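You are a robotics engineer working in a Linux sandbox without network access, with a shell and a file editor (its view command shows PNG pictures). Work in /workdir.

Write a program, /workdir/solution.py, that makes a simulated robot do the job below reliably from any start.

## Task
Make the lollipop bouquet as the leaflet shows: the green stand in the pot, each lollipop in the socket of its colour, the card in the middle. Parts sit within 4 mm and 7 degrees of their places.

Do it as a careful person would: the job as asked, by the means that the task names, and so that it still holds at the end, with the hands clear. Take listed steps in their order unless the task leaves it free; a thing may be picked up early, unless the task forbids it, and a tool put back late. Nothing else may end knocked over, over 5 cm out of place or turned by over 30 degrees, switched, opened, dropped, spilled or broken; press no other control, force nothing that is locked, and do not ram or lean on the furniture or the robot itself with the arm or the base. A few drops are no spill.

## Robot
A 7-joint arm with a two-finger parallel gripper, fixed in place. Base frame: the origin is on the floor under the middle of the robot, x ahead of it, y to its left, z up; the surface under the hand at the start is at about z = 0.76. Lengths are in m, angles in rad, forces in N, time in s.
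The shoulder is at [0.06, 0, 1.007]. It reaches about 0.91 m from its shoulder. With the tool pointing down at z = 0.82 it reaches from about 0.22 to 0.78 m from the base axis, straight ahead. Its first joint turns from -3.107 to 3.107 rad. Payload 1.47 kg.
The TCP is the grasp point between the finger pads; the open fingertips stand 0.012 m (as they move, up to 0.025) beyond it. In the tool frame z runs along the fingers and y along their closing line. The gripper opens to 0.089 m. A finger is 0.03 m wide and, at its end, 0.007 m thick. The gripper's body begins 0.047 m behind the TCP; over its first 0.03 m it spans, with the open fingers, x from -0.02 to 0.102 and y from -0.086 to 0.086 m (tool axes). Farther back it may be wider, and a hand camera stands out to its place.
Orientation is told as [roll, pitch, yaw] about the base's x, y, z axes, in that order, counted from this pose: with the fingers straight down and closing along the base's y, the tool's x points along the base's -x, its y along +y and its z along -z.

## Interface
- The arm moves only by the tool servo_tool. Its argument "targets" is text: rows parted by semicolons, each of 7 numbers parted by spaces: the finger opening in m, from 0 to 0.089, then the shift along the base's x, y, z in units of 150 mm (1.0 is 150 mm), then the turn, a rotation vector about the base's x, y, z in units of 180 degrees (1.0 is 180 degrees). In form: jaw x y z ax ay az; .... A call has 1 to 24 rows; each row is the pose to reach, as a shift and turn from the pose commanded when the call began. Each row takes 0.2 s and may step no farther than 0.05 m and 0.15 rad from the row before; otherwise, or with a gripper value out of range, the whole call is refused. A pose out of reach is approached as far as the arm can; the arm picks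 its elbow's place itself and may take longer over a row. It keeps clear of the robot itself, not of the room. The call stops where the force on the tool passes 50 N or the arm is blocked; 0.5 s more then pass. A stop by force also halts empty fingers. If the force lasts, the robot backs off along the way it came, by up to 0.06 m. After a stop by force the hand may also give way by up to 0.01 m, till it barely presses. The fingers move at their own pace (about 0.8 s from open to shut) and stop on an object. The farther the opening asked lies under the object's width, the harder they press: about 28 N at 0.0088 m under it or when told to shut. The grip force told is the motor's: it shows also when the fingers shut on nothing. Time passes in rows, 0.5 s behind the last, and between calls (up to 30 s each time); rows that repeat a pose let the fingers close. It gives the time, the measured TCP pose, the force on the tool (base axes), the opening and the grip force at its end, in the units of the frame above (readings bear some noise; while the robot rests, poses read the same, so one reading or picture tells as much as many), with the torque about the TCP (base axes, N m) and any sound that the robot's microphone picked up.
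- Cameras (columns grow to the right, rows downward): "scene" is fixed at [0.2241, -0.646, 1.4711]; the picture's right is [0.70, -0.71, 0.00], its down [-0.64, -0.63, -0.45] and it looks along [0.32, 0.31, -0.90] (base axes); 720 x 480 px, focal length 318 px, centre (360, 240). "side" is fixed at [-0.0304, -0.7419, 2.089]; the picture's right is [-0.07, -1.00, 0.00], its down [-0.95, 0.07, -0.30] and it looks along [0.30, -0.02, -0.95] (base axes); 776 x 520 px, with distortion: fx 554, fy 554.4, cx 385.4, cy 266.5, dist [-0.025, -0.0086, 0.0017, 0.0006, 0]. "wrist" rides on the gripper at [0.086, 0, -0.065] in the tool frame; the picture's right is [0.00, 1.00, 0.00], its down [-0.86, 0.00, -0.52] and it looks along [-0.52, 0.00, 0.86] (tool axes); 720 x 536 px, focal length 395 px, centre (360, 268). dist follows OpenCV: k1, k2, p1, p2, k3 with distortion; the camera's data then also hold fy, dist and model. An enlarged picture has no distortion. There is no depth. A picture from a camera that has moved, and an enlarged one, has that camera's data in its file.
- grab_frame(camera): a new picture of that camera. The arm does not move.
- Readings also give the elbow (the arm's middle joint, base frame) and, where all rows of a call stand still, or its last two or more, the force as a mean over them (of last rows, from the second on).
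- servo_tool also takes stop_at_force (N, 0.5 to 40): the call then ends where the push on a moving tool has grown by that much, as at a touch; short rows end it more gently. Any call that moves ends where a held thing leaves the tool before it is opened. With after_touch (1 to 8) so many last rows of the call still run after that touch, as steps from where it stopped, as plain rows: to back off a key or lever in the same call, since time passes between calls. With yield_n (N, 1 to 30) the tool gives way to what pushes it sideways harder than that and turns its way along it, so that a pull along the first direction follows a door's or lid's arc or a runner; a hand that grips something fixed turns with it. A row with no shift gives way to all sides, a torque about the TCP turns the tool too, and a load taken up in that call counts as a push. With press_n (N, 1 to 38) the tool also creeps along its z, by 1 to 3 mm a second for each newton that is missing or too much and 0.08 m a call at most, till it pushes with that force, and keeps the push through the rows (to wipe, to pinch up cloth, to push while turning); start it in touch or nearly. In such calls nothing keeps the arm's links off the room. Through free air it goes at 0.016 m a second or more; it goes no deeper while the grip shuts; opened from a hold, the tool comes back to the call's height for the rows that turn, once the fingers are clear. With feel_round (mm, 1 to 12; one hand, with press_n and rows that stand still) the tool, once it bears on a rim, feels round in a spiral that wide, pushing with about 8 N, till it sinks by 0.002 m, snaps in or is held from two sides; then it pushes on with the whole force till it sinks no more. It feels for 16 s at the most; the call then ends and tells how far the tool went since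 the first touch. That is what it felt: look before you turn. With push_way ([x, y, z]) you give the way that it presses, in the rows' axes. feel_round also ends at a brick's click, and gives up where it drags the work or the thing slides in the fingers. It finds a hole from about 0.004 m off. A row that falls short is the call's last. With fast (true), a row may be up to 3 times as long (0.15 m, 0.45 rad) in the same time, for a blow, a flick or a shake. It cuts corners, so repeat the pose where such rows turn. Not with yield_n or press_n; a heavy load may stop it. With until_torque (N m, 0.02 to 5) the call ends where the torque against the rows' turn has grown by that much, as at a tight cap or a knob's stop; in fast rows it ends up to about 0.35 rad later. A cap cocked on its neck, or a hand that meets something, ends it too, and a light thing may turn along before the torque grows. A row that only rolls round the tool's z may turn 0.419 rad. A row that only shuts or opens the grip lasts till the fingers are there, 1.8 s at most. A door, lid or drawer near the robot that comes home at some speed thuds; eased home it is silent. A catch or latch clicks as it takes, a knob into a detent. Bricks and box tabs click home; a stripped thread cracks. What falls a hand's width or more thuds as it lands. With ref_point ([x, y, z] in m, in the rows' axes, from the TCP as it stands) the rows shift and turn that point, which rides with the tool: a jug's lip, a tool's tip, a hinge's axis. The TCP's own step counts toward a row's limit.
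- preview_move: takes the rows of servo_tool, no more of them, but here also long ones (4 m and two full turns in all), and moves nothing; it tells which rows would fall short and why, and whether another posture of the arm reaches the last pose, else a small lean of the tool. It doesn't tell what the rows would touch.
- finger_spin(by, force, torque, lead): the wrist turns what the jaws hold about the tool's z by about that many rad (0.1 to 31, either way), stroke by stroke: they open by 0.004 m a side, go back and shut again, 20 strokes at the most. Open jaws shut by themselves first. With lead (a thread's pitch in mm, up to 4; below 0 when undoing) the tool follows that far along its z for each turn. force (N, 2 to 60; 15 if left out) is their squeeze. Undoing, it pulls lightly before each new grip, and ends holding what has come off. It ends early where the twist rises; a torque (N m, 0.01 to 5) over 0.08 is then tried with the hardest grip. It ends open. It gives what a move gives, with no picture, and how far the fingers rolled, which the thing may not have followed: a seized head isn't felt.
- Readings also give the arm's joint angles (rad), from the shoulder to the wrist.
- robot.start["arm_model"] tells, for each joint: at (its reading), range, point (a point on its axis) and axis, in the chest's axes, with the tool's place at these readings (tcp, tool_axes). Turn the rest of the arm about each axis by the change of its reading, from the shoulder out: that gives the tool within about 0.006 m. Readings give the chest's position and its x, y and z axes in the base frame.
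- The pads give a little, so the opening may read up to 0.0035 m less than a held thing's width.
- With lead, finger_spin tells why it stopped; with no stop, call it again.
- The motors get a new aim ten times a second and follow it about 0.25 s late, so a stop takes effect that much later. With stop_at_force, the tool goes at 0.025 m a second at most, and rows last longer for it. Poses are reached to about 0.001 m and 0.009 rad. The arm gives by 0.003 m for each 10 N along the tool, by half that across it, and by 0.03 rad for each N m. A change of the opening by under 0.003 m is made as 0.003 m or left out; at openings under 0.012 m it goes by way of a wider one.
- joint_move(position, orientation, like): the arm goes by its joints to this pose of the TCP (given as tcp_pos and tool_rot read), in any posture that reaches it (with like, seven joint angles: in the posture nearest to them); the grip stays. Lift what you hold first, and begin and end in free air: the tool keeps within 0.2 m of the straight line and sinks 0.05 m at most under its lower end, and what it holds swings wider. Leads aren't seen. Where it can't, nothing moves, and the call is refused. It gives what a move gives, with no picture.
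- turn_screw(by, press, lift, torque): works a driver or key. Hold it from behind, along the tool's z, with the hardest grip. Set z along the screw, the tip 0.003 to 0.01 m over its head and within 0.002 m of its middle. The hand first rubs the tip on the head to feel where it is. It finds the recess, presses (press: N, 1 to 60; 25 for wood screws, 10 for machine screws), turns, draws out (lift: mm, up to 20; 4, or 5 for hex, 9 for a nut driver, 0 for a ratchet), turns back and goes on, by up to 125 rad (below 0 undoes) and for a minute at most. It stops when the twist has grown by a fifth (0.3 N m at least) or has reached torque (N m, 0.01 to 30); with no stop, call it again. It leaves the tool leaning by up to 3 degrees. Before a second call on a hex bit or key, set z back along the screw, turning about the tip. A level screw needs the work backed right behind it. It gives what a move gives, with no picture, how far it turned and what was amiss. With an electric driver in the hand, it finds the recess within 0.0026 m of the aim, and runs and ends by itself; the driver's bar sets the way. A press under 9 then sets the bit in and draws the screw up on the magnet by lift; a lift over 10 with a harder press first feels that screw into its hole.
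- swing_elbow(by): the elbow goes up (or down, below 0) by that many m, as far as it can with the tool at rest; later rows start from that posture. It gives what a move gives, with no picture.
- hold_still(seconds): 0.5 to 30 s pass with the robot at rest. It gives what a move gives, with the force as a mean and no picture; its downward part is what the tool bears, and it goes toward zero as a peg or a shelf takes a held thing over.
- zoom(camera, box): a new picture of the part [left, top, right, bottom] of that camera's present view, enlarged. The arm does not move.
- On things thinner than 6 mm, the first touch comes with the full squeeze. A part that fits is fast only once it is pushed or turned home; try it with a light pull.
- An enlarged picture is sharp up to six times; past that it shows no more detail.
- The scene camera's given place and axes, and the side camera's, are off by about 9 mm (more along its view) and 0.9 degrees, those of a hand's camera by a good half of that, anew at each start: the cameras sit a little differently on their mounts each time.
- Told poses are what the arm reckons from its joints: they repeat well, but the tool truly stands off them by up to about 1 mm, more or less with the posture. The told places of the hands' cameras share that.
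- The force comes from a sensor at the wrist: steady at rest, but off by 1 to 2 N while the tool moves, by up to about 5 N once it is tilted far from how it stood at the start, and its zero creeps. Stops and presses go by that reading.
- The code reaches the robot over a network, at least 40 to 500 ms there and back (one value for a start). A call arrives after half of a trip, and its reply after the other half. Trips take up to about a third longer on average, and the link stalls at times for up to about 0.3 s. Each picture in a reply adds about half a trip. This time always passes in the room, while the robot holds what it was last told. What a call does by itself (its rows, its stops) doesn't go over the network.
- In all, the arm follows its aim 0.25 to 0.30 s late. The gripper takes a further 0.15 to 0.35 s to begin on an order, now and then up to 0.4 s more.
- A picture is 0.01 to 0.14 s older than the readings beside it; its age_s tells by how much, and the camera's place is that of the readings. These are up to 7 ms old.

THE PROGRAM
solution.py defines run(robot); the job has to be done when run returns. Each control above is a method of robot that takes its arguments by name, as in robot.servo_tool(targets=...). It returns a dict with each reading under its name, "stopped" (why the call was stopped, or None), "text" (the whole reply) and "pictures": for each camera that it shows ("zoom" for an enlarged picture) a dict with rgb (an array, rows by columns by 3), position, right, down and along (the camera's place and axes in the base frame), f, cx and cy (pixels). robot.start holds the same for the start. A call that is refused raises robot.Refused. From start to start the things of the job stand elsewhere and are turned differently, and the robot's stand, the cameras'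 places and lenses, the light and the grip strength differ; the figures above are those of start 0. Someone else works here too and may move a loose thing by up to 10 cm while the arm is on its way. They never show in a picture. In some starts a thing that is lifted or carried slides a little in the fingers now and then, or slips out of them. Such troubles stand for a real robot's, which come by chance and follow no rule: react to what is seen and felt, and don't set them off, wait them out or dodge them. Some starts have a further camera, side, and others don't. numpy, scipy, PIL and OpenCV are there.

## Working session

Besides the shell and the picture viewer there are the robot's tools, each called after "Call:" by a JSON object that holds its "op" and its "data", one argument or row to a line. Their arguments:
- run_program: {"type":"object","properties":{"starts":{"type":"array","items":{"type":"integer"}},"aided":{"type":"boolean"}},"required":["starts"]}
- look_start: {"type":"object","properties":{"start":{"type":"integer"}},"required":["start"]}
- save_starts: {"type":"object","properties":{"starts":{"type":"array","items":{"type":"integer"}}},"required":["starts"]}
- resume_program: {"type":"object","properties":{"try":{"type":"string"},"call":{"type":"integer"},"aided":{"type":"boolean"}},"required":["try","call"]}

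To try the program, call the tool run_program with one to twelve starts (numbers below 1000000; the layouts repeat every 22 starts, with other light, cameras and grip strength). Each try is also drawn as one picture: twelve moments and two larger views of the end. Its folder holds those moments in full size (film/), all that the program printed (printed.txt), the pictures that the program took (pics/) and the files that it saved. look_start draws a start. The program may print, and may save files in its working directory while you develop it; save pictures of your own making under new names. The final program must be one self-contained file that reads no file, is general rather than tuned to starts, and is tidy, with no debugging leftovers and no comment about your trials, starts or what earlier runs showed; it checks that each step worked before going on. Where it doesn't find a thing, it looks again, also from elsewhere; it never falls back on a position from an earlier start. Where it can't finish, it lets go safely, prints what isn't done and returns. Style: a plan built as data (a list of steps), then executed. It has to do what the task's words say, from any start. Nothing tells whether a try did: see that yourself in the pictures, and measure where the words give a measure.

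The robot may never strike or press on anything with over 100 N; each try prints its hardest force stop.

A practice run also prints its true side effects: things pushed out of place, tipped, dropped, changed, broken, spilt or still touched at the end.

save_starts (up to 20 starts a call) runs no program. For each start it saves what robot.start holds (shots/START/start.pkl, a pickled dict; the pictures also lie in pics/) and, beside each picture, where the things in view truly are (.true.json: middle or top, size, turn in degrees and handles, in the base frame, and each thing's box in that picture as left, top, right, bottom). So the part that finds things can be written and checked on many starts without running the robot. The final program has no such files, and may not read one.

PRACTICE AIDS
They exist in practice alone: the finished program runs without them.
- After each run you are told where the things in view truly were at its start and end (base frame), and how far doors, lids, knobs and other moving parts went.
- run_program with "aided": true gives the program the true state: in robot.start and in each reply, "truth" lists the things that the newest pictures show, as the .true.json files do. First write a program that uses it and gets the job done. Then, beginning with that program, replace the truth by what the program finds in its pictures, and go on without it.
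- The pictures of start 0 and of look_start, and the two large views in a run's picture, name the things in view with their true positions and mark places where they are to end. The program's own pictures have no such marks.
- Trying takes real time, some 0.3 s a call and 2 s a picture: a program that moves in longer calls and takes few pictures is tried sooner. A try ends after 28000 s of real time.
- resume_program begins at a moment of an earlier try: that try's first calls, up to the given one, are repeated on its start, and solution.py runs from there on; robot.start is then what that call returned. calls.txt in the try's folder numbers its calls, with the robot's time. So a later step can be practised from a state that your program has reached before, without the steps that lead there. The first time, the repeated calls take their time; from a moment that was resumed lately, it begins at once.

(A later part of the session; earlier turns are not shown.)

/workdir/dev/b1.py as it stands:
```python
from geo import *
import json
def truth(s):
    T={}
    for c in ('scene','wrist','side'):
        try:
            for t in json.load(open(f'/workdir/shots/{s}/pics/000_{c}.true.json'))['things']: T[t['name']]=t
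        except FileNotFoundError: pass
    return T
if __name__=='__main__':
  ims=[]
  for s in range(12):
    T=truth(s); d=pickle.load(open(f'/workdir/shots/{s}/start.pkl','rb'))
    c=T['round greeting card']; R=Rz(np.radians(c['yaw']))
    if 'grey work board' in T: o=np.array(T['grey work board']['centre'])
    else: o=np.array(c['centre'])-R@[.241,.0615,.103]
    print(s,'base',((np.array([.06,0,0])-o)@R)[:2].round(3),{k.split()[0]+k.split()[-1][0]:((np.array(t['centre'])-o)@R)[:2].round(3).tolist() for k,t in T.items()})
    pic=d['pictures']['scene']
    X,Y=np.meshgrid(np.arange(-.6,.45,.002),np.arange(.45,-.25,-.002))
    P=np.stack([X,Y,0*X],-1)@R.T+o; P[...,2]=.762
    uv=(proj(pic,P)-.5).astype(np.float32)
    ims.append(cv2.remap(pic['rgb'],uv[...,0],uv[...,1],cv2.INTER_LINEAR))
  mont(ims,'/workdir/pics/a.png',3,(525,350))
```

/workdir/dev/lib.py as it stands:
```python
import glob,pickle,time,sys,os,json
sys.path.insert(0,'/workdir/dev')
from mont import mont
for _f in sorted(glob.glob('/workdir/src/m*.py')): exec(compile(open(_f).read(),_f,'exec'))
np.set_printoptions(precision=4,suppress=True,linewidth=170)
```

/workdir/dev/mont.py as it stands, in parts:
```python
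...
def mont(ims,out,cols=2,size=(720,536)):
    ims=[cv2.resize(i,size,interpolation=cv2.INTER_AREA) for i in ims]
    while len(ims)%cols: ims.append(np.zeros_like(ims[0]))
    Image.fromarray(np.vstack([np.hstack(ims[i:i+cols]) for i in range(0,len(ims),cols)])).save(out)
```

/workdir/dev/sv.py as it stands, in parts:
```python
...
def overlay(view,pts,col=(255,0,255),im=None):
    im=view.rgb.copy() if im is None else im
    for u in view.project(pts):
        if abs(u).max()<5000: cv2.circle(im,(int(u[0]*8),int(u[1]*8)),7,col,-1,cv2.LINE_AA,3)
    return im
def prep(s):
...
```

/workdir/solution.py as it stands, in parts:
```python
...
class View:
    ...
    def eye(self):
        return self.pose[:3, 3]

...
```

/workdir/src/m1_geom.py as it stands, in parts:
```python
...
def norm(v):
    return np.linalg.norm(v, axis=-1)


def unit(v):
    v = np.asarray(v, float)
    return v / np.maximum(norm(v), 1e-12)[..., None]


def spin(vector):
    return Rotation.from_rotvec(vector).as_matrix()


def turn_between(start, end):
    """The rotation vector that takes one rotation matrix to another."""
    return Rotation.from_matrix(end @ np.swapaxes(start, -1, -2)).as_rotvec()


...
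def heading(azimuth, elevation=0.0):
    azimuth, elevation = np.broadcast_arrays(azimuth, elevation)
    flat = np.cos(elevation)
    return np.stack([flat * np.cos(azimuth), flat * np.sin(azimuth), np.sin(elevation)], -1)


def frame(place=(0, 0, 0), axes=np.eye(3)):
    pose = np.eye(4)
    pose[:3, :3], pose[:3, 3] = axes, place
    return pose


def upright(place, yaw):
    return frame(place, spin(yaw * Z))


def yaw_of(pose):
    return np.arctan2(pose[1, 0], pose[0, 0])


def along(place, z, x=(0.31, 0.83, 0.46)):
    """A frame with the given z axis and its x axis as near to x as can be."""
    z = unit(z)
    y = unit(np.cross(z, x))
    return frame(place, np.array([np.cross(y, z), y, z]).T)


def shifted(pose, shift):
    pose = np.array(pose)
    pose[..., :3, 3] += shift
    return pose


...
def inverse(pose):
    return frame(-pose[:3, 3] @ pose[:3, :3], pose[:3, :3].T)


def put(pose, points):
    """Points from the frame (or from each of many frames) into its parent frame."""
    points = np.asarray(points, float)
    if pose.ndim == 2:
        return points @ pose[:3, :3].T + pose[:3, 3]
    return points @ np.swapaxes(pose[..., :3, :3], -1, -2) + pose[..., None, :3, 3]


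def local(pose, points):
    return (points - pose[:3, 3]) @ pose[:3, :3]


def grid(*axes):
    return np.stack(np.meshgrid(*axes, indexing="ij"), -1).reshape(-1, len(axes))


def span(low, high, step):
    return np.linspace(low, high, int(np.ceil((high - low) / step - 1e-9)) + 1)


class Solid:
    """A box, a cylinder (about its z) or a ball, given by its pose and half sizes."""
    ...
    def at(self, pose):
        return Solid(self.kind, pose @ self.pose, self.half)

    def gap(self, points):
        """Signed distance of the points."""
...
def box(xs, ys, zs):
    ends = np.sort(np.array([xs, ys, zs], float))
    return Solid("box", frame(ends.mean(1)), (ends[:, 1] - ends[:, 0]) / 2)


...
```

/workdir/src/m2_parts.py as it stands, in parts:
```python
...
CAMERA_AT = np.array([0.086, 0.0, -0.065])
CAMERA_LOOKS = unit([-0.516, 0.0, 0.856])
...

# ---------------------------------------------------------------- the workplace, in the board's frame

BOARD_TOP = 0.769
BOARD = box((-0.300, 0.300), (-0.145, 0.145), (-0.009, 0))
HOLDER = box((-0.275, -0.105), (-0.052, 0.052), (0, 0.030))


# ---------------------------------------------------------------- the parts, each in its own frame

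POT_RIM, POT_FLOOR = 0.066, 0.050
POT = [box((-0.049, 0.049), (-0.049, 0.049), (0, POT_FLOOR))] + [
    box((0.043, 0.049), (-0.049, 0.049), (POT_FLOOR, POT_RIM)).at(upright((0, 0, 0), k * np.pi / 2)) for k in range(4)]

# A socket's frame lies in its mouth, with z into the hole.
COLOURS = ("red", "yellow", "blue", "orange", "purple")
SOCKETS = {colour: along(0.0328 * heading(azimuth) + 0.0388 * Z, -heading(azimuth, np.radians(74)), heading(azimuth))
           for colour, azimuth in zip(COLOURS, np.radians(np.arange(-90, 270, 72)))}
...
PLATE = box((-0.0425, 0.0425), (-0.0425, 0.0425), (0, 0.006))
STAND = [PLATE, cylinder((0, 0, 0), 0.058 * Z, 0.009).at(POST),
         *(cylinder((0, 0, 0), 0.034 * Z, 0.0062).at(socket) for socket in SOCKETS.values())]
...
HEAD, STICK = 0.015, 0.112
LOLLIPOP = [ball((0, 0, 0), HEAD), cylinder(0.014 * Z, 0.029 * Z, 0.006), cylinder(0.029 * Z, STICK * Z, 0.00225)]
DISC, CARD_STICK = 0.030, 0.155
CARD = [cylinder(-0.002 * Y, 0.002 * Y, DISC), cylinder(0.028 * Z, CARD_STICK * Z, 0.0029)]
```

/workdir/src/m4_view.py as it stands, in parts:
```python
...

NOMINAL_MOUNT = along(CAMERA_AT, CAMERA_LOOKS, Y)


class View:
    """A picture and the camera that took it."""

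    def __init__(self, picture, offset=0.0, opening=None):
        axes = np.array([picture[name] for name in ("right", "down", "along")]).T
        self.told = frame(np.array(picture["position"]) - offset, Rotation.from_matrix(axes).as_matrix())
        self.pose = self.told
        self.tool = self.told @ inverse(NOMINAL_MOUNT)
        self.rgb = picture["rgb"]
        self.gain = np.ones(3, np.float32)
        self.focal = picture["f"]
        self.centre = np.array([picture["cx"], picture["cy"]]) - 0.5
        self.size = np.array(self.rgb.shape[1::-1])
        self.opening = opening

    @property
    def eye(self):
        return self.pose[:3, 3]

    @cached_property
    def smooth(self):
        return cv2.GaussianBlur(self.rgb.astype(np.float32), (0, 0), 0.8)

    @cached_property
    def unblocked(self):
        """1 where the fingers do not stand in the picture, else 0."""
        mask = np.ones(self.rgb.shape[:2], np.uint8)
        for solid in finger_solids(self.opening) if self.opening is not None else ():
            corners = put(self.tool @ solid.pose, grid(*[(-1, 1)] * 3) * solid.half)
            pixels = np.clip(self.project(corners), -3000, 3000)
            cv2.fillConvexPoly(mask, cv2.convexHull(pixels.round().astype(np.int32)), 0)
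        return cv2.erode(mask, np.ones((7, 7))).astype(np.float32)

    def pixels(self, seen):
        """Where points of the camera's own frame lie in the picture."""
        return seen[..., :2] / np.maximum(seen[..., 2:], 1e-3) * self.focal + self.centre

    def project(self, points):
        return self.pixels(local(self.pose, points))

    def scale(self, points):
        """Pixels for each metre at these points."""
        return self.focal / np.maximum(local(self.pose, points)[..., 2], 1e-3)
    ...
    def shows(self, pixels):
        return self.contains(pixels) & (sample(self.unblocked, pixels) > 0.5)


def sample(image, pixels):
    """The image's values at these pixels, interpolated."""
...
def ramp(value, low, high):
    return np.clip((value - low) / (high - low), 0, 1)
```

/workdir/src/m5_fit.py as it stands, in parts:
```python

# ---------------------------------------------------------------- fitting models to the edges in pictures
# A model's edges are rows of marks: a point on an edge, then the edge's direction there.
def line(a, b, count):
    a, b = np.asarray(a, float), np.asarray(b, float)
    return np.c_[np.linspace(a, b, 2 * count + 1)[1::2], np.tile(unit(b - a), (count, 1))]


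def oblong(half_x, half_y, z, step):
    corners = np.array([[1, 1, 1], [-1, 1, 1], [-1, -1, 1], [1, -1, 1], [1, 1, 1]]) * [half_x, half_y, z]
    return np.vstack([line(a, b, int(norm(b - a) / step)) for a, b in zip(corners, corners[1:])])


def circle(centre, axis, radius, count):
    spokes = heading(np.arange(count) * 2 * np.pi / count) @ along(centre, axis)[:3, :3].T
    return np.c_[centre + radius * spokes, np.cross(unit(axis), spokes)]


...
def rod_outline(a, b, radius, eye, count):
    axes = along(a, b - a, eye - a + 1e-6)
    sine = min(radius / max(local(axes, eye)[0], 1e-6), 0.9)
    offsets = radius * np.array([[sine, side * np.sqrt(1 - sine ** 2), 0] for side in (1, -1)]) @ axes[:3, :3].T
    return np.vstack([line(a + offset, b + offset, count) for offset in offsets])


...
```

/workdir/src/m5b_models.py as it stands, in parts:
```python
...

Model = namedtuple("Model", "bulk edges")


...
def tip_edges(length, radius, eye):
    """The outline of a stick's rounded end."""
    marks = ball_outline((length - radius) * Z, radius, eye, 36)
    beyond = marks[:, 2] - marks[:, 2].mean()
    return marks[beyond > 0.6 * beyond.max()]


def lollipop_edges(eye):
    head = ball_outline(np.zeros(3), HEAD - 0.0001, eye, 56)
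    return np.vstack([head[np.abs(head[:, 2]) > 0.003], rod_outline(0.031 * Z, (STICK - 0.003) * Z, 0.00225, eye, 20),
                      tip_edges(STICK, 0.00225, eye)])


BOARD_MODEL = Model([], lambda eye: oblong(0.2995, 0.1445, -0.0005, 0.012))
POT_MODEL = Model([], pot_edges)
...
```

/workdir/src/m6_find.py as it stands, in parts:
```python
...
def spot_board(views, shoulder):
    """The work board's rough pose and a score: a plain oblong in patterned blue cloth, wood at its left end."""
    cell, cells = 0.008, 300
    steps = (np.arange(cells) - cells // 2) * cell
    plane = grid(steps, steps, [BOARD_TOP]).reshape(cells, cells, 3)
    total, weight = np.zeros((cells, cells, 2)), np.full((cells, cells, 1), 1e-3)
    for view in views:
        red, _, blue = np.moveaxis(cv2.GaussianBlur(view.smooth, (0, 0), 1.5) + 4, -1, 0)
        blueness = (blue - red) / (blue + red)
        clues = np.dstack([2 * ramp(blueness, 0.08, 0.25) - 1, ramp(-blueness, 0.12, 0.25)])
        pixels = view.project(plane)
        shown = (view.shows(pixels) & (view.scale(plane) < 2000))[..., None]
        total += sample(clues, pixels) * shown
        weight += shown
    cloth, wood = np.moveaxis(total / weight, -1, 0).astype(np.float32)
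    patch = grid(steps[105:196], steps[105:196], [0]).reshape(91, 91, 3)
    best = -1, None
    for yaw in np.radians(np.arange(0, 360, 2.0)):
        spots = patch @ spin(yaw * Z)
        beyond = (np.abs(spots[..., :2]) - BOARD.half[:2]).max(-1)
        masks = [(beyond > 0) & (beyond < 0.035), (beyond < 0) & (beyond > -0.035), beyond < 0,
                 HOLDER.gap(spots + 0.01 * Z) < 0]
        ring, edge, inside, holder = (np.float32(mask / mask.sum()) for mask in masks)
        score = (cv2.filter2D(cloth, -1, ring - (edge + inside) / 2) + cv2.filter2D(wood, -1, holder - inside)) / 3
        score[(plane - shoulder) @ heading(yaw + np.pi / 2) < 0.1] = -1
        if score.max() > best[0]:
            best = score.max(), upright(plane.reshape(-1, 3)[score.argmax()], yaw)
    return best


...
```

View /workdir/pics/b.png

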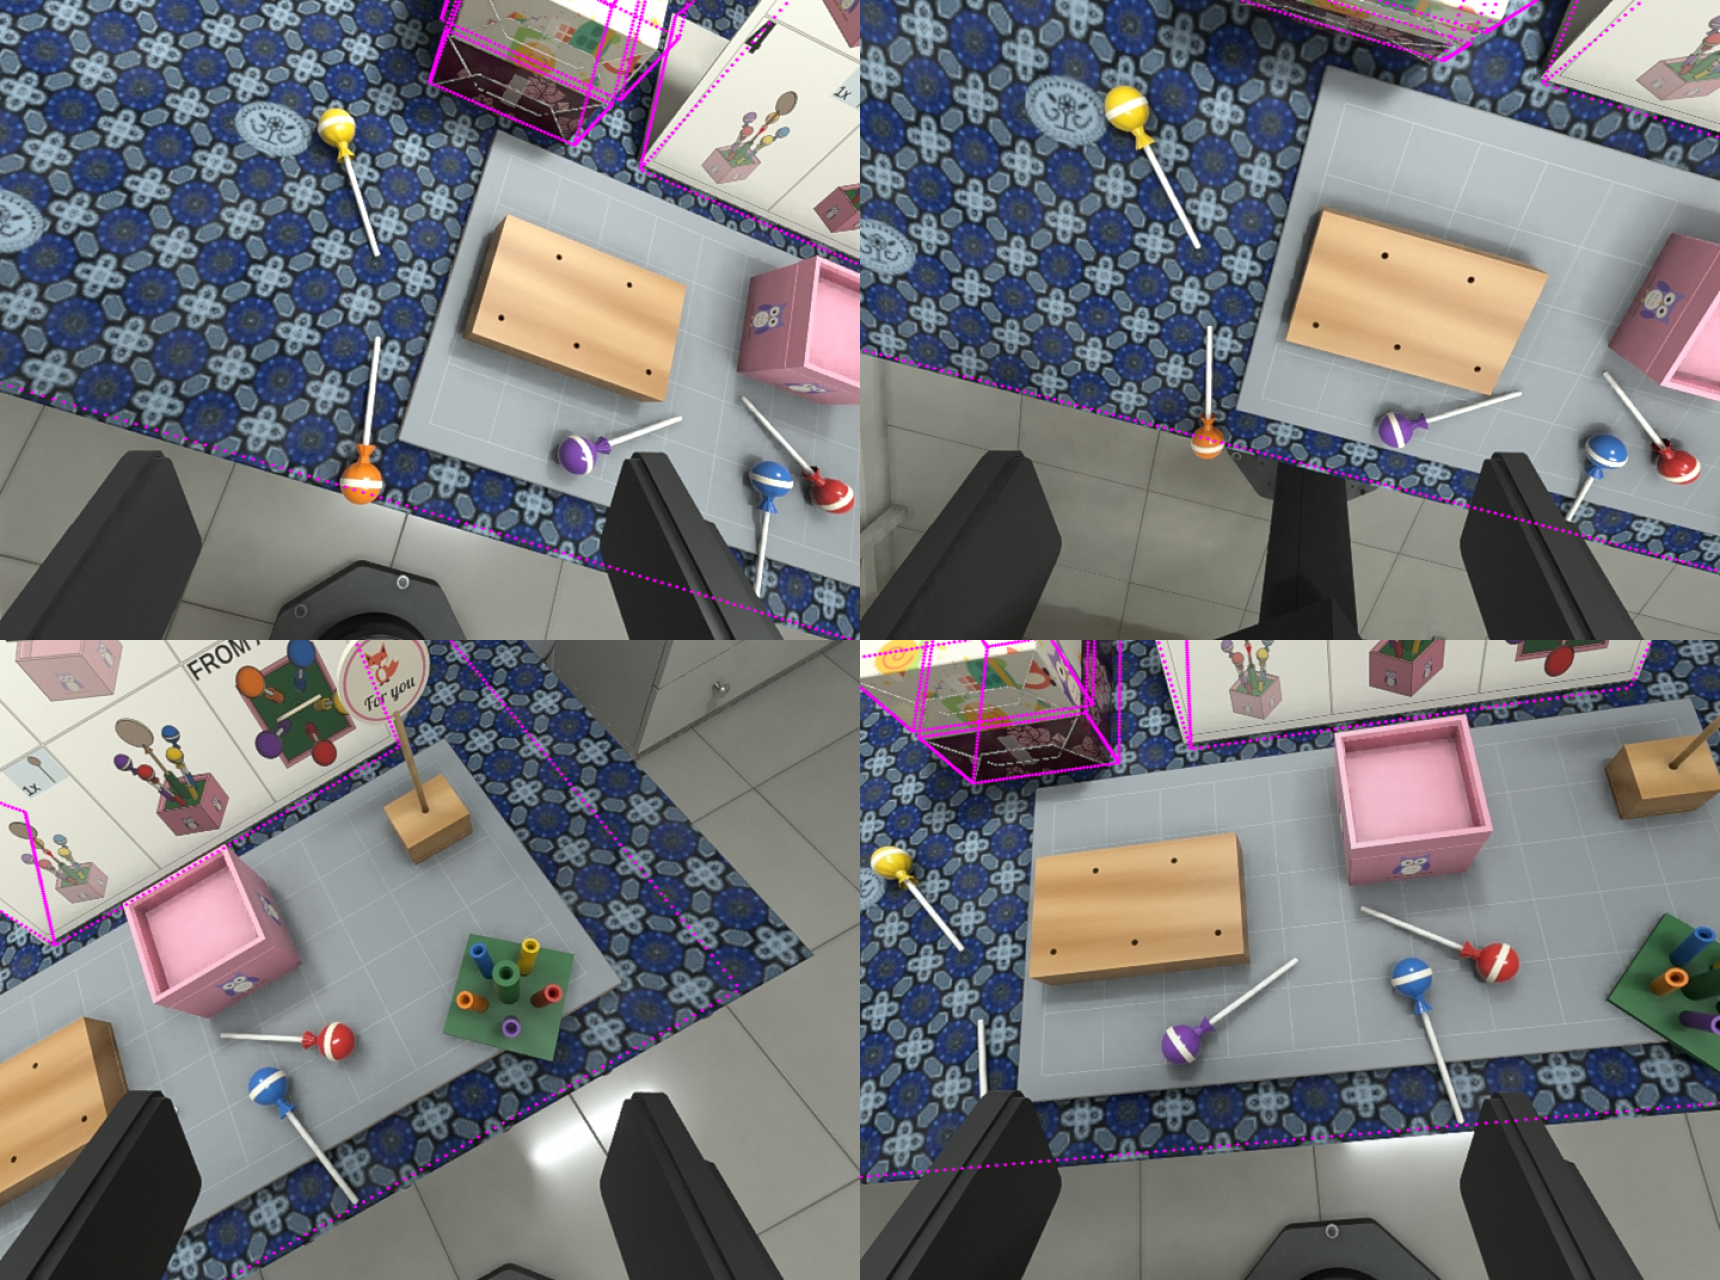

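```bash
cd /workdir; cat > /tmp/v.py <<'E'
import sys; sys.path.insert(0,'/workdir/dev')
from sv import *
for s in (0,1,3,5,6,8,11):
    d=prep(s); B=d['B']; V=d['V']; out=[]
    for name,P0,M,sp in [
      ('leaf',frame([.055,.174,-.009],spin(-X*.5)),np.vstack([line((-.205,0,0),(.205,0,0),30),line((-.205,0,0),(-.205,0,.15),30),line((.205,0,0),(.205,0,.15),30)]),[.005,.005,.002,.1,0,.01]),
      ('maroonfoot',frame([-.297,.168,-.009]),np.vstack([line((-.07,0,0),(.07,0,0),30),line((-.075,0,0),(-.075,0,.06),15),line((.075,0,0),(.075,0,.06),15),line((.075,0,0),(.075,0.06,0),15)]),[.005,.005,.001,0,0,.03]),
      ('gifttop',frame([-.297,.175,.125]),np.vstack([line((-.07,0,0),(.07,0,0),30),line((-.08,0,0),(-.08,0.06,0),15),line((.08,0,0),(.08,.06,0),15)]),[.008,.008,.008,0,0,.03]),
      ('front',frame([0,-.195,-.009]),line((-.5,0,0),(.4,0,0),60),[0,.005,0,0,0,.005])]:
        f=fit(Model([],lambda e:M),V,B@P0,sp); P=inverse(B)@f.pose
        out.append(f"{name} {(P[:3,3]*1e3).round()} {np.degrees(turn_between(np.eye(3),P[:3,:3])).round(1)} {f.support:.2f}")
    print(s,' | '.join(out).replace('  ',' '))
d=prep(6); B=d['B']
def wire(xs,ys,zs):
    c=grid(xs,ys,zs); return np.vstack([line(a,b,20)[:,:3] for i,a in enumerate(c) for b in c[:i] if (a!=b).sum()==1])
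L=[wire((-.378,-.216),(.168,.342),(-.009,.125))]
q=np.array([[-.15,.172,-.009],[.26,.172,-.009],[.26,.30,.257],[-.15,.30,.257],[-.15,.172,-.009]])
L+=[line(a,b,30)[:,:3] for a,b in zip(q,q[1:])]
L+=[line((-.7,-.195,-.009),(.44,-.195,-.009),80)[:,:3],line((.44,-.195,-.009),(.44,.5,-.009),50)[:,:3],wire((-.65,.44),(-.195,.4),(-.009,-.009001))]
P=put(B,np.vstack(L))
ims=[overlay(View(d['start']['pictures'][k]),P) for k in ('scene','side')]
mont(ims,'/workdir/pics/b.png',2,(860,575))
E
python /tmp/v.py
```

```text
0 leaf [ 50. 174. -4.] [-30.3  0.1  0.2] 0.87 | maroonfoot [-298. 164.  -8.] [ 0.  0. -0.4] 0.57 | gifttop [-306. 165. 118.] [0. 0. 0.3] 0.89 | front [ -0. -195.  -9.] [0. 0. 0.] 0.76
1 leaf [ 62. 160. -3.] [-29.1 -0.  -0.2] 0.62 | maroonfoot [-296. 166.  -9.] [ 0.  0. -0.4] 0.45 | gifttop [-286. 172. 112.] [0. 0. 0.9] 0.52 | front [  0. -195.  -9.] [ 0. 0. -0.] 0.80
3 leaf [ 51. 177. -3.] [-28.5 -0.1 -0.5] 0.79 | maroonfoot [-305. 166.  -9.] [ 0.  0. -0.1] 0.53 | gifttop [-291. 179. 106.] [0. 0. 0.6] 0.87 | front [  0. -195.  -9.] [0. 0. 0.] 0.72
5 leaf [ 46. 173. -4.] [-30.2 -0.  -0.1] 0.78 | maroonfoot [-304. 167. -10.] [ 0.  0. -0.3] 0.57 | gifttop [-286. 170. 113.] [0. 0. 0.5] 0.78 | front [ -0. -195.  -9.] [ 0.  0. -0.1] 0.80
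6 leaf [ 38. 172. -3.] [-27.9 -0.4 -1.7] 0.73 | maroonfoot [-297. 183.  -8.] [ 0.  0. -1.3] 0.55 | gifttop [-297. 174. 126.] [ 0.  0. -1.6] 0.64 | front [ -0. -181.  -9.] [ 0.  0. -0.3] 0.37
8 leaf [ 69. 167. -3.] [-30.4 -0.1 -0.2] 0.59 | maroonfoot [-306. 165.  -8.] [ 0.  0. -0.1] 0.61 | gifttop [-306. 165. 117.] [0. 0. 0.6] 0.93 | front [  0. -195.  -9.] [0. 0. 0.] 0.86
11 leaf [ 54. 170. -4.] [-29.6  0.1  0.4] 0.62 | maroonfoot [-295. 168. -11.] [ 0.  0. -0.1] 0.61 | gifttop [-306. 165. 118.] [0. 0. 0.6] 0.94 | front [ -0. -195.  -9.] [0. 0. 0.] 0.84
```

View /workdir/pics/b.png

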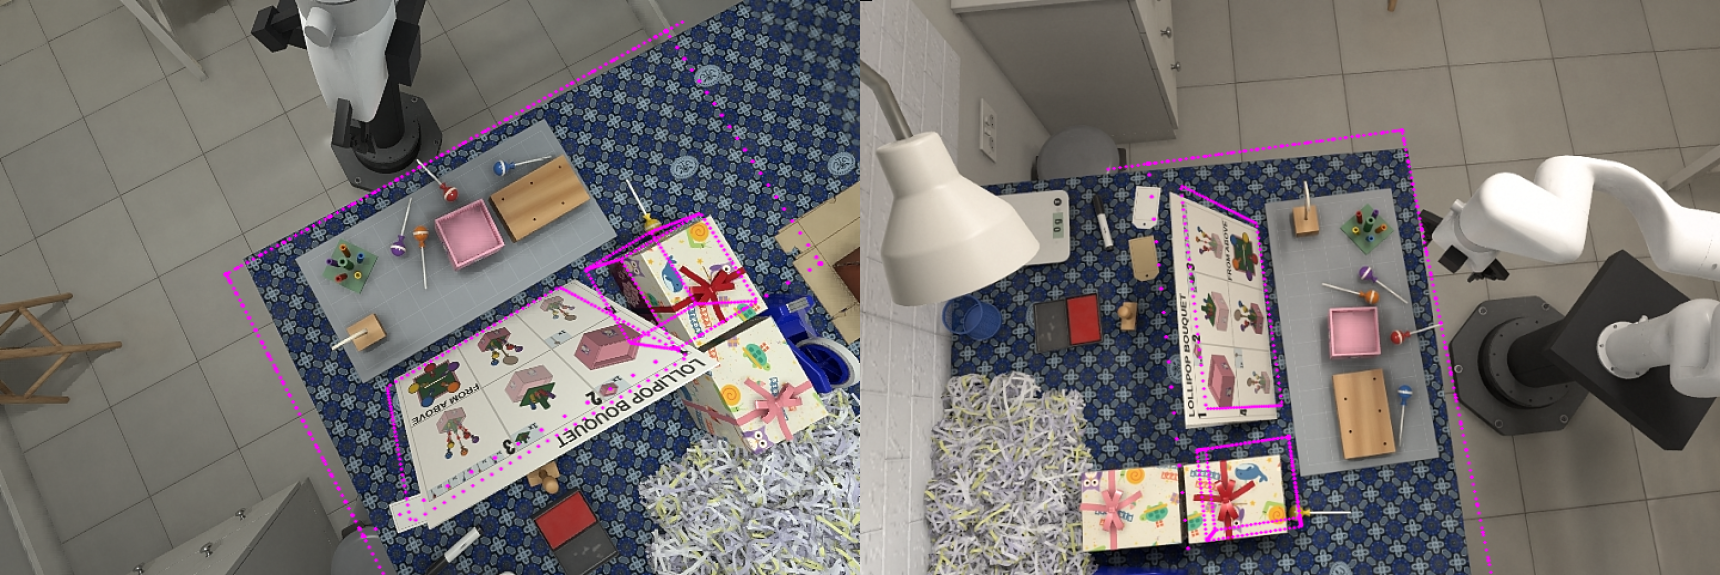

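```bash
cd /workdir; cat > /tmp/v.py <<'E'
import sys; sys.path.insert(0,'/workdir/dev')
from sv import *
def one(V,B,a,b,sp):
    a=np.array(a,float)*1e-3;b=np.array(b,float)*1e-3; c=(a+b)/2
    f=fit(Model([],lambda e:line(a-c,b-c,30)),V,B@frame(c),sp); P=inverse(B)@f.pose
    return f"{(P[:3,3]*1e3).round().astype(int)}{f.support:.1f}"
for s in (0,1,2,3,4,5,7,8,10,11):
    d=prep(s); B=d['B']; V=d['V']; out=[]
    for n,a,b,sp in [('gF',(-370,165,118),(-240,165,118),[0,.01,0,0,0,.01]),('gL',(-384,170,118),(-384,215,118),[.01,0,0,0,0,0]),('gR',(-230,170,118),(-230,215,118),[.01,0,0,0,0,0]),
        ('mF',(-365,165,-9),(-230,165,-9),[0,.005,0,0,0,0]),('mL',(-375,165,-9),(-375,165,50),[.01,0,0,0,0,0]),('mR',(-222,170,-9),(-222,220,-9),[.01,0,0,0,0,0]),
        ('lF',(-130,172,-9),(240,172,-9),[0,.01,0,0,0,.01]),('lL',(-150,175,-5),(-150,225,82),[.015,.01,0,0,0,0]),('lR',(255,175,-5),(255,225,82),[.015,.01,0,0,0,0]),('tR',(430,-190,-9),(430,0,-9),[.02,0,0,0,0,0])]:
        out.append(n+one(V,B,a,b,sp))
    print(s,' '.join(out).replace('   ',' ').replace('  ',' '))
E
python /tmp/v.py
```

```text
0 gF[-305 165 118]0.9 gL[-384 193 118]0.0 gR[-226 192 118]1.0 mF[-298 165 -9]0.6 mL[-369 165 20]0.6 mR[-215 195 -9]0.5 lF[ 55 180 -9]0.8 lL[-155 198 38]1.0 lR[265 200 38]0.5 tR[429 -95 -9]0.9
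1 gF[-305 165 118]0.6 gL[-384 192 118]0.0 gR[-251 193 118]0.6 mF[-297 166 -9]0.6 mL[-388 165 20]0.4 mR[-229 195 -9]0.4 lF[ 55 164 -9]0.5 lL[-122 192 38]0.3 lR[224 186 38]1.0 tR[392 -95 -9]0.8
2 gF[-305 165 118]0.9 gL[-384 192 118]0.0 gR[-227 192 118]0.9 mF[-298 166 -9]0.7 mL[-376 165 20]0.5 mR[-231 195 -9]0.6 lF[ 55 178 -9]0.8 lL[-160 198 38]0.9 lR[261 199 38]0.7 tR[429 -95 -9]0.9
3 gF[-305 165 118]0.8 gL[-384 192 118]0.0 gR[-226 192 118]0.9 mF[-298 167 -9]0.6 mL[-368 165 20]0.6 mR[-230 195 -9]0.5 lF[ 55 175 -9]0.6 lL[-154 201 38]0.8 lR[266 201 38]0.6 tR[430 -95 -9]0.9
4 gF[-305 165 118]0.9 gL[-384 193 118]0.0 gR[-226 192 118]0.9 mF[-298 165 -9]0.6 mL[-368 165 20]0.7 mR[-215 195 -9]0.5 lF[ 55 170 -9]0.6 lL[-175 188 38]0.9 lR[246 197 38]0.7 tR[429 -95 -9]0.8
5 gF[-305 164 118]0.9 gL[-384 192 118]0.0 gR[-235 192 118]0.9 mF[-297 165 -9]0.6 mL[-378 165 20]0.5 mR[-224 195 -9]0.5 lF[ 55 171 -9]0.6 lL[-170 198 38]0.9 lR[251 200 38]0.4 tR[420 -95 -9]0.9
7 gF[-305 165 118]0.9 gL[-384 192 118]0.0 gR[-226 193 118]0.9 mF[-298 165 -9]0.7 mL[-369 165 20]0.5 mR[-231 195 -9]0.6 lF[ 55 178 -9]0.8 lL[-160 197 38]1.0 lR[277 198 38]0.4 tR[430 -95 -9]0.9
8 gF[-305 165 118]0.9 gL[-384 193 118]0.0 gR[-227 192 118]0.9 mF[-298 167 -9]0.6 mL[-371 165 20]0.6 mR[-231 195 -9]0.5 lF[ 55 172 -9]0.8 lL[-188 192 38]1.0 lR[234 208 38]0.9 tR[430 -95 -9]0.7
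10 gF[-305 165 118]0.9 gL[-384 193 118]0.0 gR[-226 193 118]0.8 mF[-298 167 -9]0.6 mL[-369 165 20]0.4 mR[-219 195 -9]0.4 lF[ 55 180 -9]0.6 lL[-126 192 38]0.4 lR[220 202 38]1.0 tR[429 -95 -9]0.9
11 gF[-305 165 118]0.9 gL[-384 192 118]0.0 gR[-227 192 118]1.0 mF[-298 165 -9]0.7 mL[-370 165 20]0.6 mR[-231 195 -9]0.5 lF[ 55 151 -9]0.6 lL[-146 203 38]0.5 lR[223 197 38]0.5 tR[430 -95 -9]0.9
```

```bash
cd /workdir; cat > /tmp/v.py <<'E'
import sys; sys.path.insert(0,'/workdir/dev')
from sv import *
best={k:[] for k in range(4)}
for s in (0,1,2,3,4,5,6,7,8,10,11):
    d=prep(s); P=fit(POT_MODEL,d['V'],d['R']['pot'],[.003,.003,.002,0,0,.03]).pose
    for k in range(4):
        F=P@upright((0,0,0),k*np.pi/2)
        for v in d['V']:
            e=local(F,v.eye); pts=put(F,np.stack(np.meshgrid([.049],np.linspace(-.052,.052,208),np.linspace(.068,0,136),indexing='ij'),-1)[0].transpose(1,0,2))
            if v.shows(v.project(pts)).all(): best[k].append((e[0]/norm(e),sample(v.rgb,v.project(pts))))
ims=[]
for k in range(4): ims+=[b[1] for b in sorted(best[k],key=lambda b:-b[0])[:3]]
mont(ims,'/workdir/pics/b.png',3,(208,136))
E
python /tmp/v.py
```

```text
(no output)
```

View /workdir/pics/b.png

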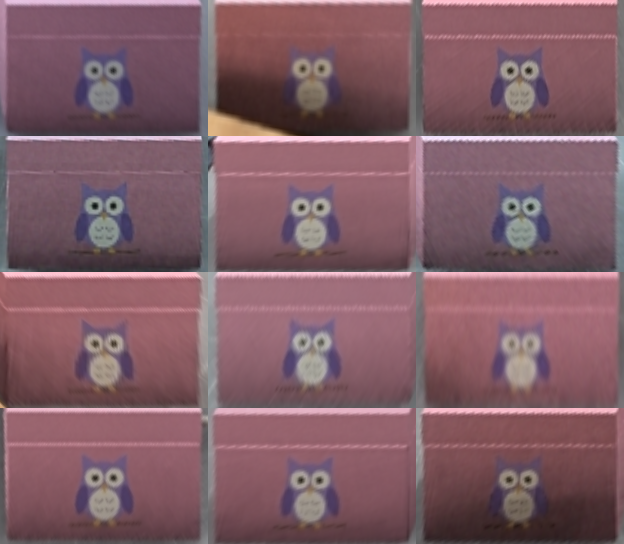

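```bash
cd /workdir; python - <<'E'
p='src/m2_parts.py'; s=open(p).read()
a=s.index('# ---------------------------------------------------------------- the workplace'); b=s.index('# ---------------------------------------------------------------- the parts')
s=s[:a]+'''# ---------------------------------------------------------------- the workplace

# The board's frame lies in the middle of its top, with y away from the robot. The table's frame lies near it.
BOARD_TOP = 0.769
BOARD = box((-0.300, 0.300), (-0.145, 0.145), (-0.030, 0))
TABLE = box((-1.200, 0.430), (-0.195, 0.900), (-0.060, -0.009))
GIFTS = box((-0.387, -0.214), (0.163, 0.520), (-0.009, 0.130))
CLUTTER = box((-1.200, 0.430), (0.300, 0.900), (-0.009, 0.130))
LEAFLET_LEAN = frame((0, 0, -0.009), spin(-0.525 * X))
LEAFLET = [box((-0.215, 0.215), (-0.003, 0.100), (0, 0.310)).at(LEAFLET_LEAN)]
HOLDER = box((-0.085, 0.085), (-0.052, 0.052), (0, 0.030))
CARD_HOLDER = box((-0.030, 0.030), (-0.025, 0.025), (0, 0.030))


'''+s[b:]
open(p,'w').write(s)

p='src/m4_view.py'; s=open(p).read()
s=s.replace('''NOMINAL_MOUNT = along(CAMERA_AT, CAMERA_LOOKS, Y)
''','''NOMINAL_MOUNT = along(CAMERA_AT, CAMERA_LOOKS, Y)

# Hue and its leeway in degrees, least and most saturation, once the board is balanced to plain grey.
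TINTS = {"red": (1, 10, 0.45, 2), "orange": (26, 9, 0.57, 2), "yellow": (48, 10, 0.48, 2),
         "green": (132, 26, 0.20, 2), "blue": (214.5, 6, 0.47, 2), "purple": (270, 17, 0.33, 2),
         "pink": (329, 21, 0.13, 0.56), "wood": (31, 9, 0.25, 0.60)}
''').replace('''        self.opening = opening
''','''        self.opening = opening
        self.tints = {}
''').replace('''    @cached_property
    def unblocked''','''    @cached_property
    def whiteness(self):
        return (self.smooth * self.gain).min(-1)

    def tint(self, name):
        """How well each pixel has this tint, from 0 to 1."""
        if name not in self.tints:
            hue, saturation, value = cv2.split(cv2.cvtColor(self.smooth * self.gain / 255, cv2.COLOR_RGB2HSV))
            middle, leeway, least, most = TINTS[name]
            off = np.abs((hue - middle + 180) % 360 - 180)
            self.tints[name] = np.float32(ramp(off, leeway + 1.5, leeway - 1.5) * ramp(value, 0.08, 0.14) * ramp(
                np.minimum(saturation - least, most - saturation), -0.04, 0.04))
        return self.tints[name]

    @cached_property
    def unblocked''')
s+='''

def mean_over(views, points, value):
    """The mean of value(view) at each point over the views that show it, and how many views do."""
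    total = count = 0
    for view in views:
        shown = view.shows(view.project(points))
        total, count = total + value(view) * shown, count + shown
    return total / np.maximum(count, 1), count


def tint_at(views, tint, points):
    return mean_over(views, points, lambda view: sample(view.tint(tint), view.project(points)))
'''
open(p,'w').write(s)

p='src/m5b_models.py'; s=open(p).read()
s=s.replace('''Model = namedtuple("Model", "bulk edges")
''','''# A thing's solids, its marks as seen from a place, and spots that show it by their tints.
Model = namedtuple("Model", "bulk edges spots", defaults=[()])
''')
s=s[:s.index('BOARD_MODEL')]+'''def card_edges(eye):
    face = 0.002 * np.sign(eye[1]) * Y
    rims = np.vstack([circle(face, Y, DISC, 40), circle(-face, Y, DISC, 40)])
    return np.vstack([rims[rims[:, 2] < DISC - 0.001], tip_edges(CARD_STICK, 0.0029, eye),
                      rod_outline(0.032 * Z, (CARD_STICK - 0.004) * Z, 0.0029, eye, 30)])


def table_edges(eye):
    return np.vstack([line((-0.5, -0.195, -0.009), (0.43, -0.195, -0.009), 50),
                      line((0.43, -0.195, -0.009), (0.43, 0.1, -0.009), 30),
                      line((-0.375, 0.165, 0.118), (-0.235, 0.165, 0.118), 20),
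                      line((-0.226, 0.170, 0.118), (-0.226, 0.220, 0.118), 10)])


def leaflet_edges(eye):
    corners = put(LEAFLET_LEAN, [[-0.21, 0, 0.15], [-0.21, 0, 0.004], [0.21, 0, 0.004], [0.21, 0, 0.15]])
    return np.vstack([line(a, b, 30) for a, b in zip(corners, corners[1:])])


def holder_model(block):
    return Model([block], lambda eye: oblong(*block.half[:2], 0.030, 0.006),
                 [("wood", oblong(*0.8 * block.half[:2], 0.030, 0.01)[:, :3])])


MODELS = {
    "board": Model([BOARD], lambda eye: oblong(0.2995, 0.1445, -0.0005, 0.012)),
    "table": Model([TABLE, GIFTS, CLUTTER], table_edges),
    "leaflet": Model(LEAFLET, leaflet_edges),
    "holder": holder_model(HOLDER),
    "card holder": holder_model(CARD_HOLDER),
    "pot": Model(POT, pot_edges, [("pink", oblong(0.046, 0.046, POT_RIM - 0.002, 0.01)[:, :3])]),
    "stand": Model(STAND, stand_edges, [("green", oblong(0.037, 0.037, 0.006, 0.012)[:, :3])] + [
        (colour, put(SOCKETS[colour], np.outer([0.006, 0.011, 0.016], Z))) for colour in COLOURS]),
    "card": Model(CARD, card_edges),
    **{colour: Model(LOLLIPOP, lollipop_edges, [(colour, grid(*[(-0.006, 0, 0.006)] * 2, (-0.007, 0.007)))])
       for colour in COLOURS}}
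'''
open(p,'w').write(s)

p='src/m6_find.py'; s=open(p).read()
s=s.replace('BOARD_MODEL','MODELS["board"]').replace('HOLDER.gap(spots + 0.01 * Z)','HOLDER.gap(spots + [0.19, 0, 0.01])')
s+='''

def white_balance(views, board):
    """Gains that make the board a plain middle grey."""
    points = put(board, grid(span(-0.28, 0.28, 0.01), span(-0.13, 0.13, 0.01), [0]))
    seen = [sample(view.smooth, view.project(points))[view.shows(view.project(points))] for view in views]
    return np.float32(152 / np.median(np.vstack(seen), 0))


def tint_score(model, views, poses):
    """How well the model's spots show their tints at each pose; 1 where no view shows them."""
    scores, weights = [], []
    for tint, spots in model.spots:
        value, count = tint_at(views, tint, put(poses, spots))
        scores.append((value * (count > 0)).mean(-1))
        weights.append((count > 0).mean(-1))
    return (np.sum(scores, 0) + 1e-3) / (np.sum(weights, 0) + 1e-3)


def stick_score(views, heads, ways):
    """How well a white stick shows that leaves each head each way."""
    points = heads[..., None, :] + np.linspace(0.036, STICK - 0.005, 12)[:, None] * ways[..., None, :]

    def ridge(view):
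        aside = 0.005 * unit(np.cross(points - view.eye, ways[..., None, :]))
        left, middle, right = (sample(view.whiteness, view.project(points + side * aside)) for side in (-1, 0, 1))
        return ramp((middle - np.maximum(left, right)) / (middle + 20), 0.02, 0.2) * ramp(middle, 70, 170)

    return mean_over(views, points, ridge)[0].mean(-1)


class Finder:
    """Finds things anywhere on the table in some views, given the poses of the things known so far."""

    def __init__(self, views, poses):
        self.views, self.poses = views, poses

    def solids(self):
        return [solid.at(pose) for name, pose in self.poses.items() for solid in MODELS[name].bulk]

    def patches(self, tint, shape, heights, yaws, count):
        """The poses, best first, where a patch of this tint and shape stands out in the planes at these heights."""
        cell = 0.004
        xs, ys = np.arange(-0.72, 0.45, cell), np.arange(-0.23, 0.30, cell)
        places = put(self.poses["board"], grid(xs, ys, heights)).reshape(len(xs), len(ys), len(heights), 3)
        amount = np.float32(tint_at(self.views, tint, places)[0])
        steps = cell * np.arange(-(reach := int(norm(shape.half[:2]) / cell) + 3), reach + 1)
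        scores = []
        for yaw in yaws:
            gaps = Solid(shape.kind, upright((0, 0, 0), yaw), shape.half * [1, 1, 9]).gap(grid(steps, steps, [0]))
            inside, around = gaps < 0, (gaps > 0.002) & (gaps < 0.012)
            kernel = (inside / inside.sum() - 0.6 * around / around.sum()).reshape(len(steps), -1)
            scores.append(cv2.filter2D(amount, -1, np.float32(kernel)).reshape(amount.shape))
        score, turn = np.max(scores, 0), np.argmax(scores, 0)
        behind = (local(self.poses["leaflet"], places)[..., 1] > -0.003) & (places @ Z > 0)
        score[behind & (local(self.poses["table"], places)[..., 0] > -0.39)] = 0
        for _ in range(count):
            best = np.unravel_index(score.argmax(), score.shape)
            if score[best] < 0.1:
                return
            yield upright(places[best], yaw_of(self.poses["board"]) + yaws[turn[best]])
            score[norm((places - places[best])[..., :2]) < max(0.022, shape.half[1])] = 0

    def best(self, name, guesses, spread, least=0.45):
        """The best of the fits that start from these guesses, if it is good enough."""
        model, others, best = MODELS[name], self.solids(), None
        for guess in guesses:
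            found = fit(model, self.views, guess, spread, others)
            tint = tint_score(model, self.views, found.pose) if model.spots else 1
            merit = found.support * min(1, found.marks / 40) * min(1, tint / 0.45)
            log("  find", name, round(found.support, 2), found.marks, round(float(tint), 2))
            if merit > least:
                best, least = found.pose, merit
            if merit > 0.72:
                break
        return best

    def block(self, name, tint, shape, height, turn):
        tops = self.patches(tint, shape, [height], np.arange(0, turn, np.pi / 16), 3)
        return self.best(name, (shifted(top, -height * Z) for top in tops), [0.005, 0.005, 0.001, 0, 0, 0.1])

    def stand(self):
        def guesses():
            for top in self.patches("green", PLATE, [0.006, 0.030, 0.056], [0, 0.4, 0.8, 1.2], 3):
                shifts = grid(*[span(-0.016, 0.016, 0.004)] * 2, [-0.006])
                poses = np.array([upright(top[:3, 3] + shift, yaw) for shift in shifts for yaw in span(0, 6.2, 0.1)])
                yield poses[tint_score(MODELS["stand"], self.views, poses).argmax()]
        return self.best("stand", guesses(), [0.004, 0.004, 0.005, 0.03, 0.03, 0.08])

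    def card(self):
        top = self.poses["card holder"] @ along((0, 0, CARD_STICK + 0.005), -Z, X)
        top = top @ upright((0, 0, 0), np.pi * (top[:3, 1] @ self.poses["board"][:3, 1] > 0))
        return self.best("card", [top @ upright((0, 0, 0), yaw) for yaw in (0, 0.5, -0.5, 1, -1, 1.5)],
                         [0.003, 0.003, 0.002, 0.02, 0.02, 0.15])

    def lollipop(self, colour):
        ways = heading(*grid(span(0, 6.25, 0.03), span(-0.55, 0.9, 0.07)).T)
        heights = [0.006, 0.015, 0.027, 0.045, 0.065, 0.085]
        guesses = []
        for top in self.patches(colour, LOLLIPOP[0], heights, [0], 4):
            head = top[:3, 3]
            some = ways[(head + STICK * ways - self.poses["board"][:3, 3])[:, 2] > -0.045]
            score = stick_score(self.views, head, some) + 0.4 * tint_at(self.views, colour, head + 0.024 * some)[0]
            for _ in range(2):
                way = some[score.argmax()]
                guess = along(head, way, Z)
                guesses.append((score.max() * tint_score(MODELS[colour], self.views, guess), guess))
                score[some @ way > 0.94] = 0
        guesses.sort(key=lambda guess: -guess[0])
        log("  guesses", [round(float(g[0]), 2) for g in guesses])
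        return self.best(colour, [guess for score, guess in guesses[:3] if score > 0.2], [0.005, 0.003, 0.003, 0.04, 0.07, 0])

    def find(self, name):
        if name in COLOURS:
            return self.lollipop(name)
        return {"holder": lambda: self.block(name, "wood", HOLDER, 0.030, np.pi),
                "card holder": lambda: self.block(name, "wood", CARD_HOLDER, 0.030, np.pi),
                "pot": lambda: self.block(name, "pink", POT[0], POT_RIM, np.pi / 2),
                "stand": self.stand, "card": self.card}[name]()
'''
open(p,'w').write(s)
E
cat >> dev/lib.py <<'E'
VERBOSE=[0]
def log(*a):
    if VERBOSE[0]: print(*a)
E
cat > dev/tfind.py <<'E'
import sys; sys.path.insert(0,'/workdir/dev')
from sv import *
VERBOSE[0]=len(sys.argv)>1
W={}
for s in [int(a) for a in sys.argv[1:]] or range(12):
    d=prep(s)
    if not d: continue
    V=d['V']; B=d['B']; P={'board':B}; t=time.time(); out=[]
    f=fit(MODELS['table'],V,B,[.015,.012,0,0,0,.025]); P['table']=f.pose; L=inverse(B)@f.pose; out.append(f"table {(L[:2,3]*1e3).round()} {np.degrees(yaw_of(L)):.1f} {f.support:.2f}")
    f=fit(MODELS['leaflet'],V,P['table']@frame((.045,.173,0)),[.02,.008,0,0,0,.01]); P['leaflet']=f.pose; L=inverse(B)@f.pose; out.append(f"leaf {(L[:2,3]*1e3).round()} {np.degrees(yaw_of(L)):.1f} {f.support:.2f}")
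    for n in ('holder','card holder','pot','stand','card',*COLOURS):
        p=Finder(V,P).find(n)
        if p is None: out.append(n+' MISSING'); continue
        P[n]=p
        if n in COLOURS: e=norm(put(p,.0485*Z)-d['T'][n+' lollipop']['centre'])
        elif n in d['R']: e=norm((p-d['R'][n])[:3,3])+(n=='stand')*norm(turn_between(p[:3,:3],d['R'][n][:3,:3]))*.1
        elif n=='card': e=norm(put(p,.0625*Z)-d['T']['round greeting card']['centre']); out.append(str(np.degrees(turn_between((B@along((0,0,0),-Z,X))[:3,:3],p[:3,:3])).round(1)))
        else: e=norm(local(B,p[:3,3])-([-.19,0,0] if n=='holder' else [.241,.06,0]))
        out.append(f'{n[:3]} {e*1e3:.1f}')
    print(s,' | '.join(out),f'{time.time()-t:.1f}s'); W[s]=P
if len(sys.argv)==1: pickle.dump(W,open('/workdir/dev/worlds.pkl','wb'))
E
python dev/tfind.py
```

```text
0 table [-1.  0.] 0.0 0.80 | leaf [ 44. 173.] 0.0 0.00 | hol 0.3 | car 1.7 | pot 0.4 | sta 1.7 | [1.5 0.2 0. ] | car 1.2 | red 1.1 | yel 10.3 | blu 0.4 | ora 0.5 | pur 0.7 4.1s
1 table [-38.  -0.] -0.0 0.81 | leaf [  7. 173.] -0.0 0.00 | hol 0.3 | car 1.6 | pot 0.5 | sta 2.4 | [ 1.4  0.1 -0.1] | car 1.3 | red 1.1 | yel 1.4 | blu 1.2 | ora 1.1 | pur 1.5 4.3s
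2 table [-1. -0.] 0.0 0.84 | leaf [ 44. 173.] 0.0 0.00 | hol 0.0 | car 1.4 | pot 0.3 | sta 1.1 | [1.6 0.3 0. ] | car 0.6 | red 1.4 | yel 1.8 | blu 1.4 | ora 1.9 | pur 1.6 4.3s
3 table [-0.  0.] 0.0 0.76 | leaf [ 44. 173.] 0.0 0.00 | hol 0.4 | car 1.7 | pot 1.2 | sta 1.5 | [ 0.9  0.3 -0.1] | car 0.7 | red 1.5 | yel 1.5 | blu 1.1 | ora 1.0 | pur 1.3 4.9s
4 table [-1.  0.] 0.0 0.79 | leaf [ 44. 173.] 0.0 0.00 | hol 0.1 | car 1.5 | pot 0.9 | sta 1.5 | [ 1.2  0.3 -0.2] | car 0.8 | red 1.2 | yel 0.8 | blu 1.6 | ora 1.0 | pur 0.9 4.2s
5 table [-10.  -0.] -0.1 0.83 | leaf [ 35. 173.] -0.1 0.00 | hol 0.3 | car 1.4 | pot 0.0 | sta 1.4 | [ 1.3  0.2 -0.1] | car 0.5 | red 0.6 | yel 1.2 | blu 0.7 | ora 0.6 | pur 1.0 4.1s
6 table [-27.   9.] -2.0 0.86 | leaf [ 23. 180.] -2.0 0.00 | hol 0.3 | car 1.4 | pot 0.9 | sta 2.3 | [ 1.3  0.2 -0.2] | car 1.8 | red 1.3 | yel 1.6 | blu 1.1 | ora 0.7 | pur 0.7 4.3s
7 table [-0. -0.] 0.0 0.83 | leaf [ 45. 173.] 0.0 0.00 | hol 0.1 | car 1.1 | pot 0.5 | sta 0.9 | [1.2 0.2 0.1] | car 0.7 | red 1.4 | yel 1.7 | blu 1.8 | ora 1.1 | pur 1.2 4.1s
8 table [-0.  0.] 0.0 0.83 | leaf [ 44. 173.] 0.0 0.00 | hol 0.2 | car 1.3 | pot 0.2 | sta 1.9 | [0.9 0.1 0.3] | car 1.6 | red 0.5 | yel 0.8 | blu 0.6 | ora 1.0 | pur 0.7 4.2s
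10 table [-1.  0.] 0.0 0.81 | leaf [ 44. 173.] 0.0 0.00 | hol 0.2 | car 1.2 | pot 0.6 | sta 1.5 | [ 0.1 -0.1  0.5] | car 2.8 | red 0.9 | yel 1.0 | blu 1.2 | ora 1.5 | pur 1.2 5.1s
11 table [-0. -0.] 0.0 0.85 | leaf [ 45. 173.] 0.0 0.00 | hol 0.2 | car 1.2 | pot 1.1 | sta 1.3 | [-0.9 -0.6  1.1] | car 4.0 | red 1.0 | yel 0.9 | blu 0.2 | ora 0.4 | pur 0.7 4.7s
```

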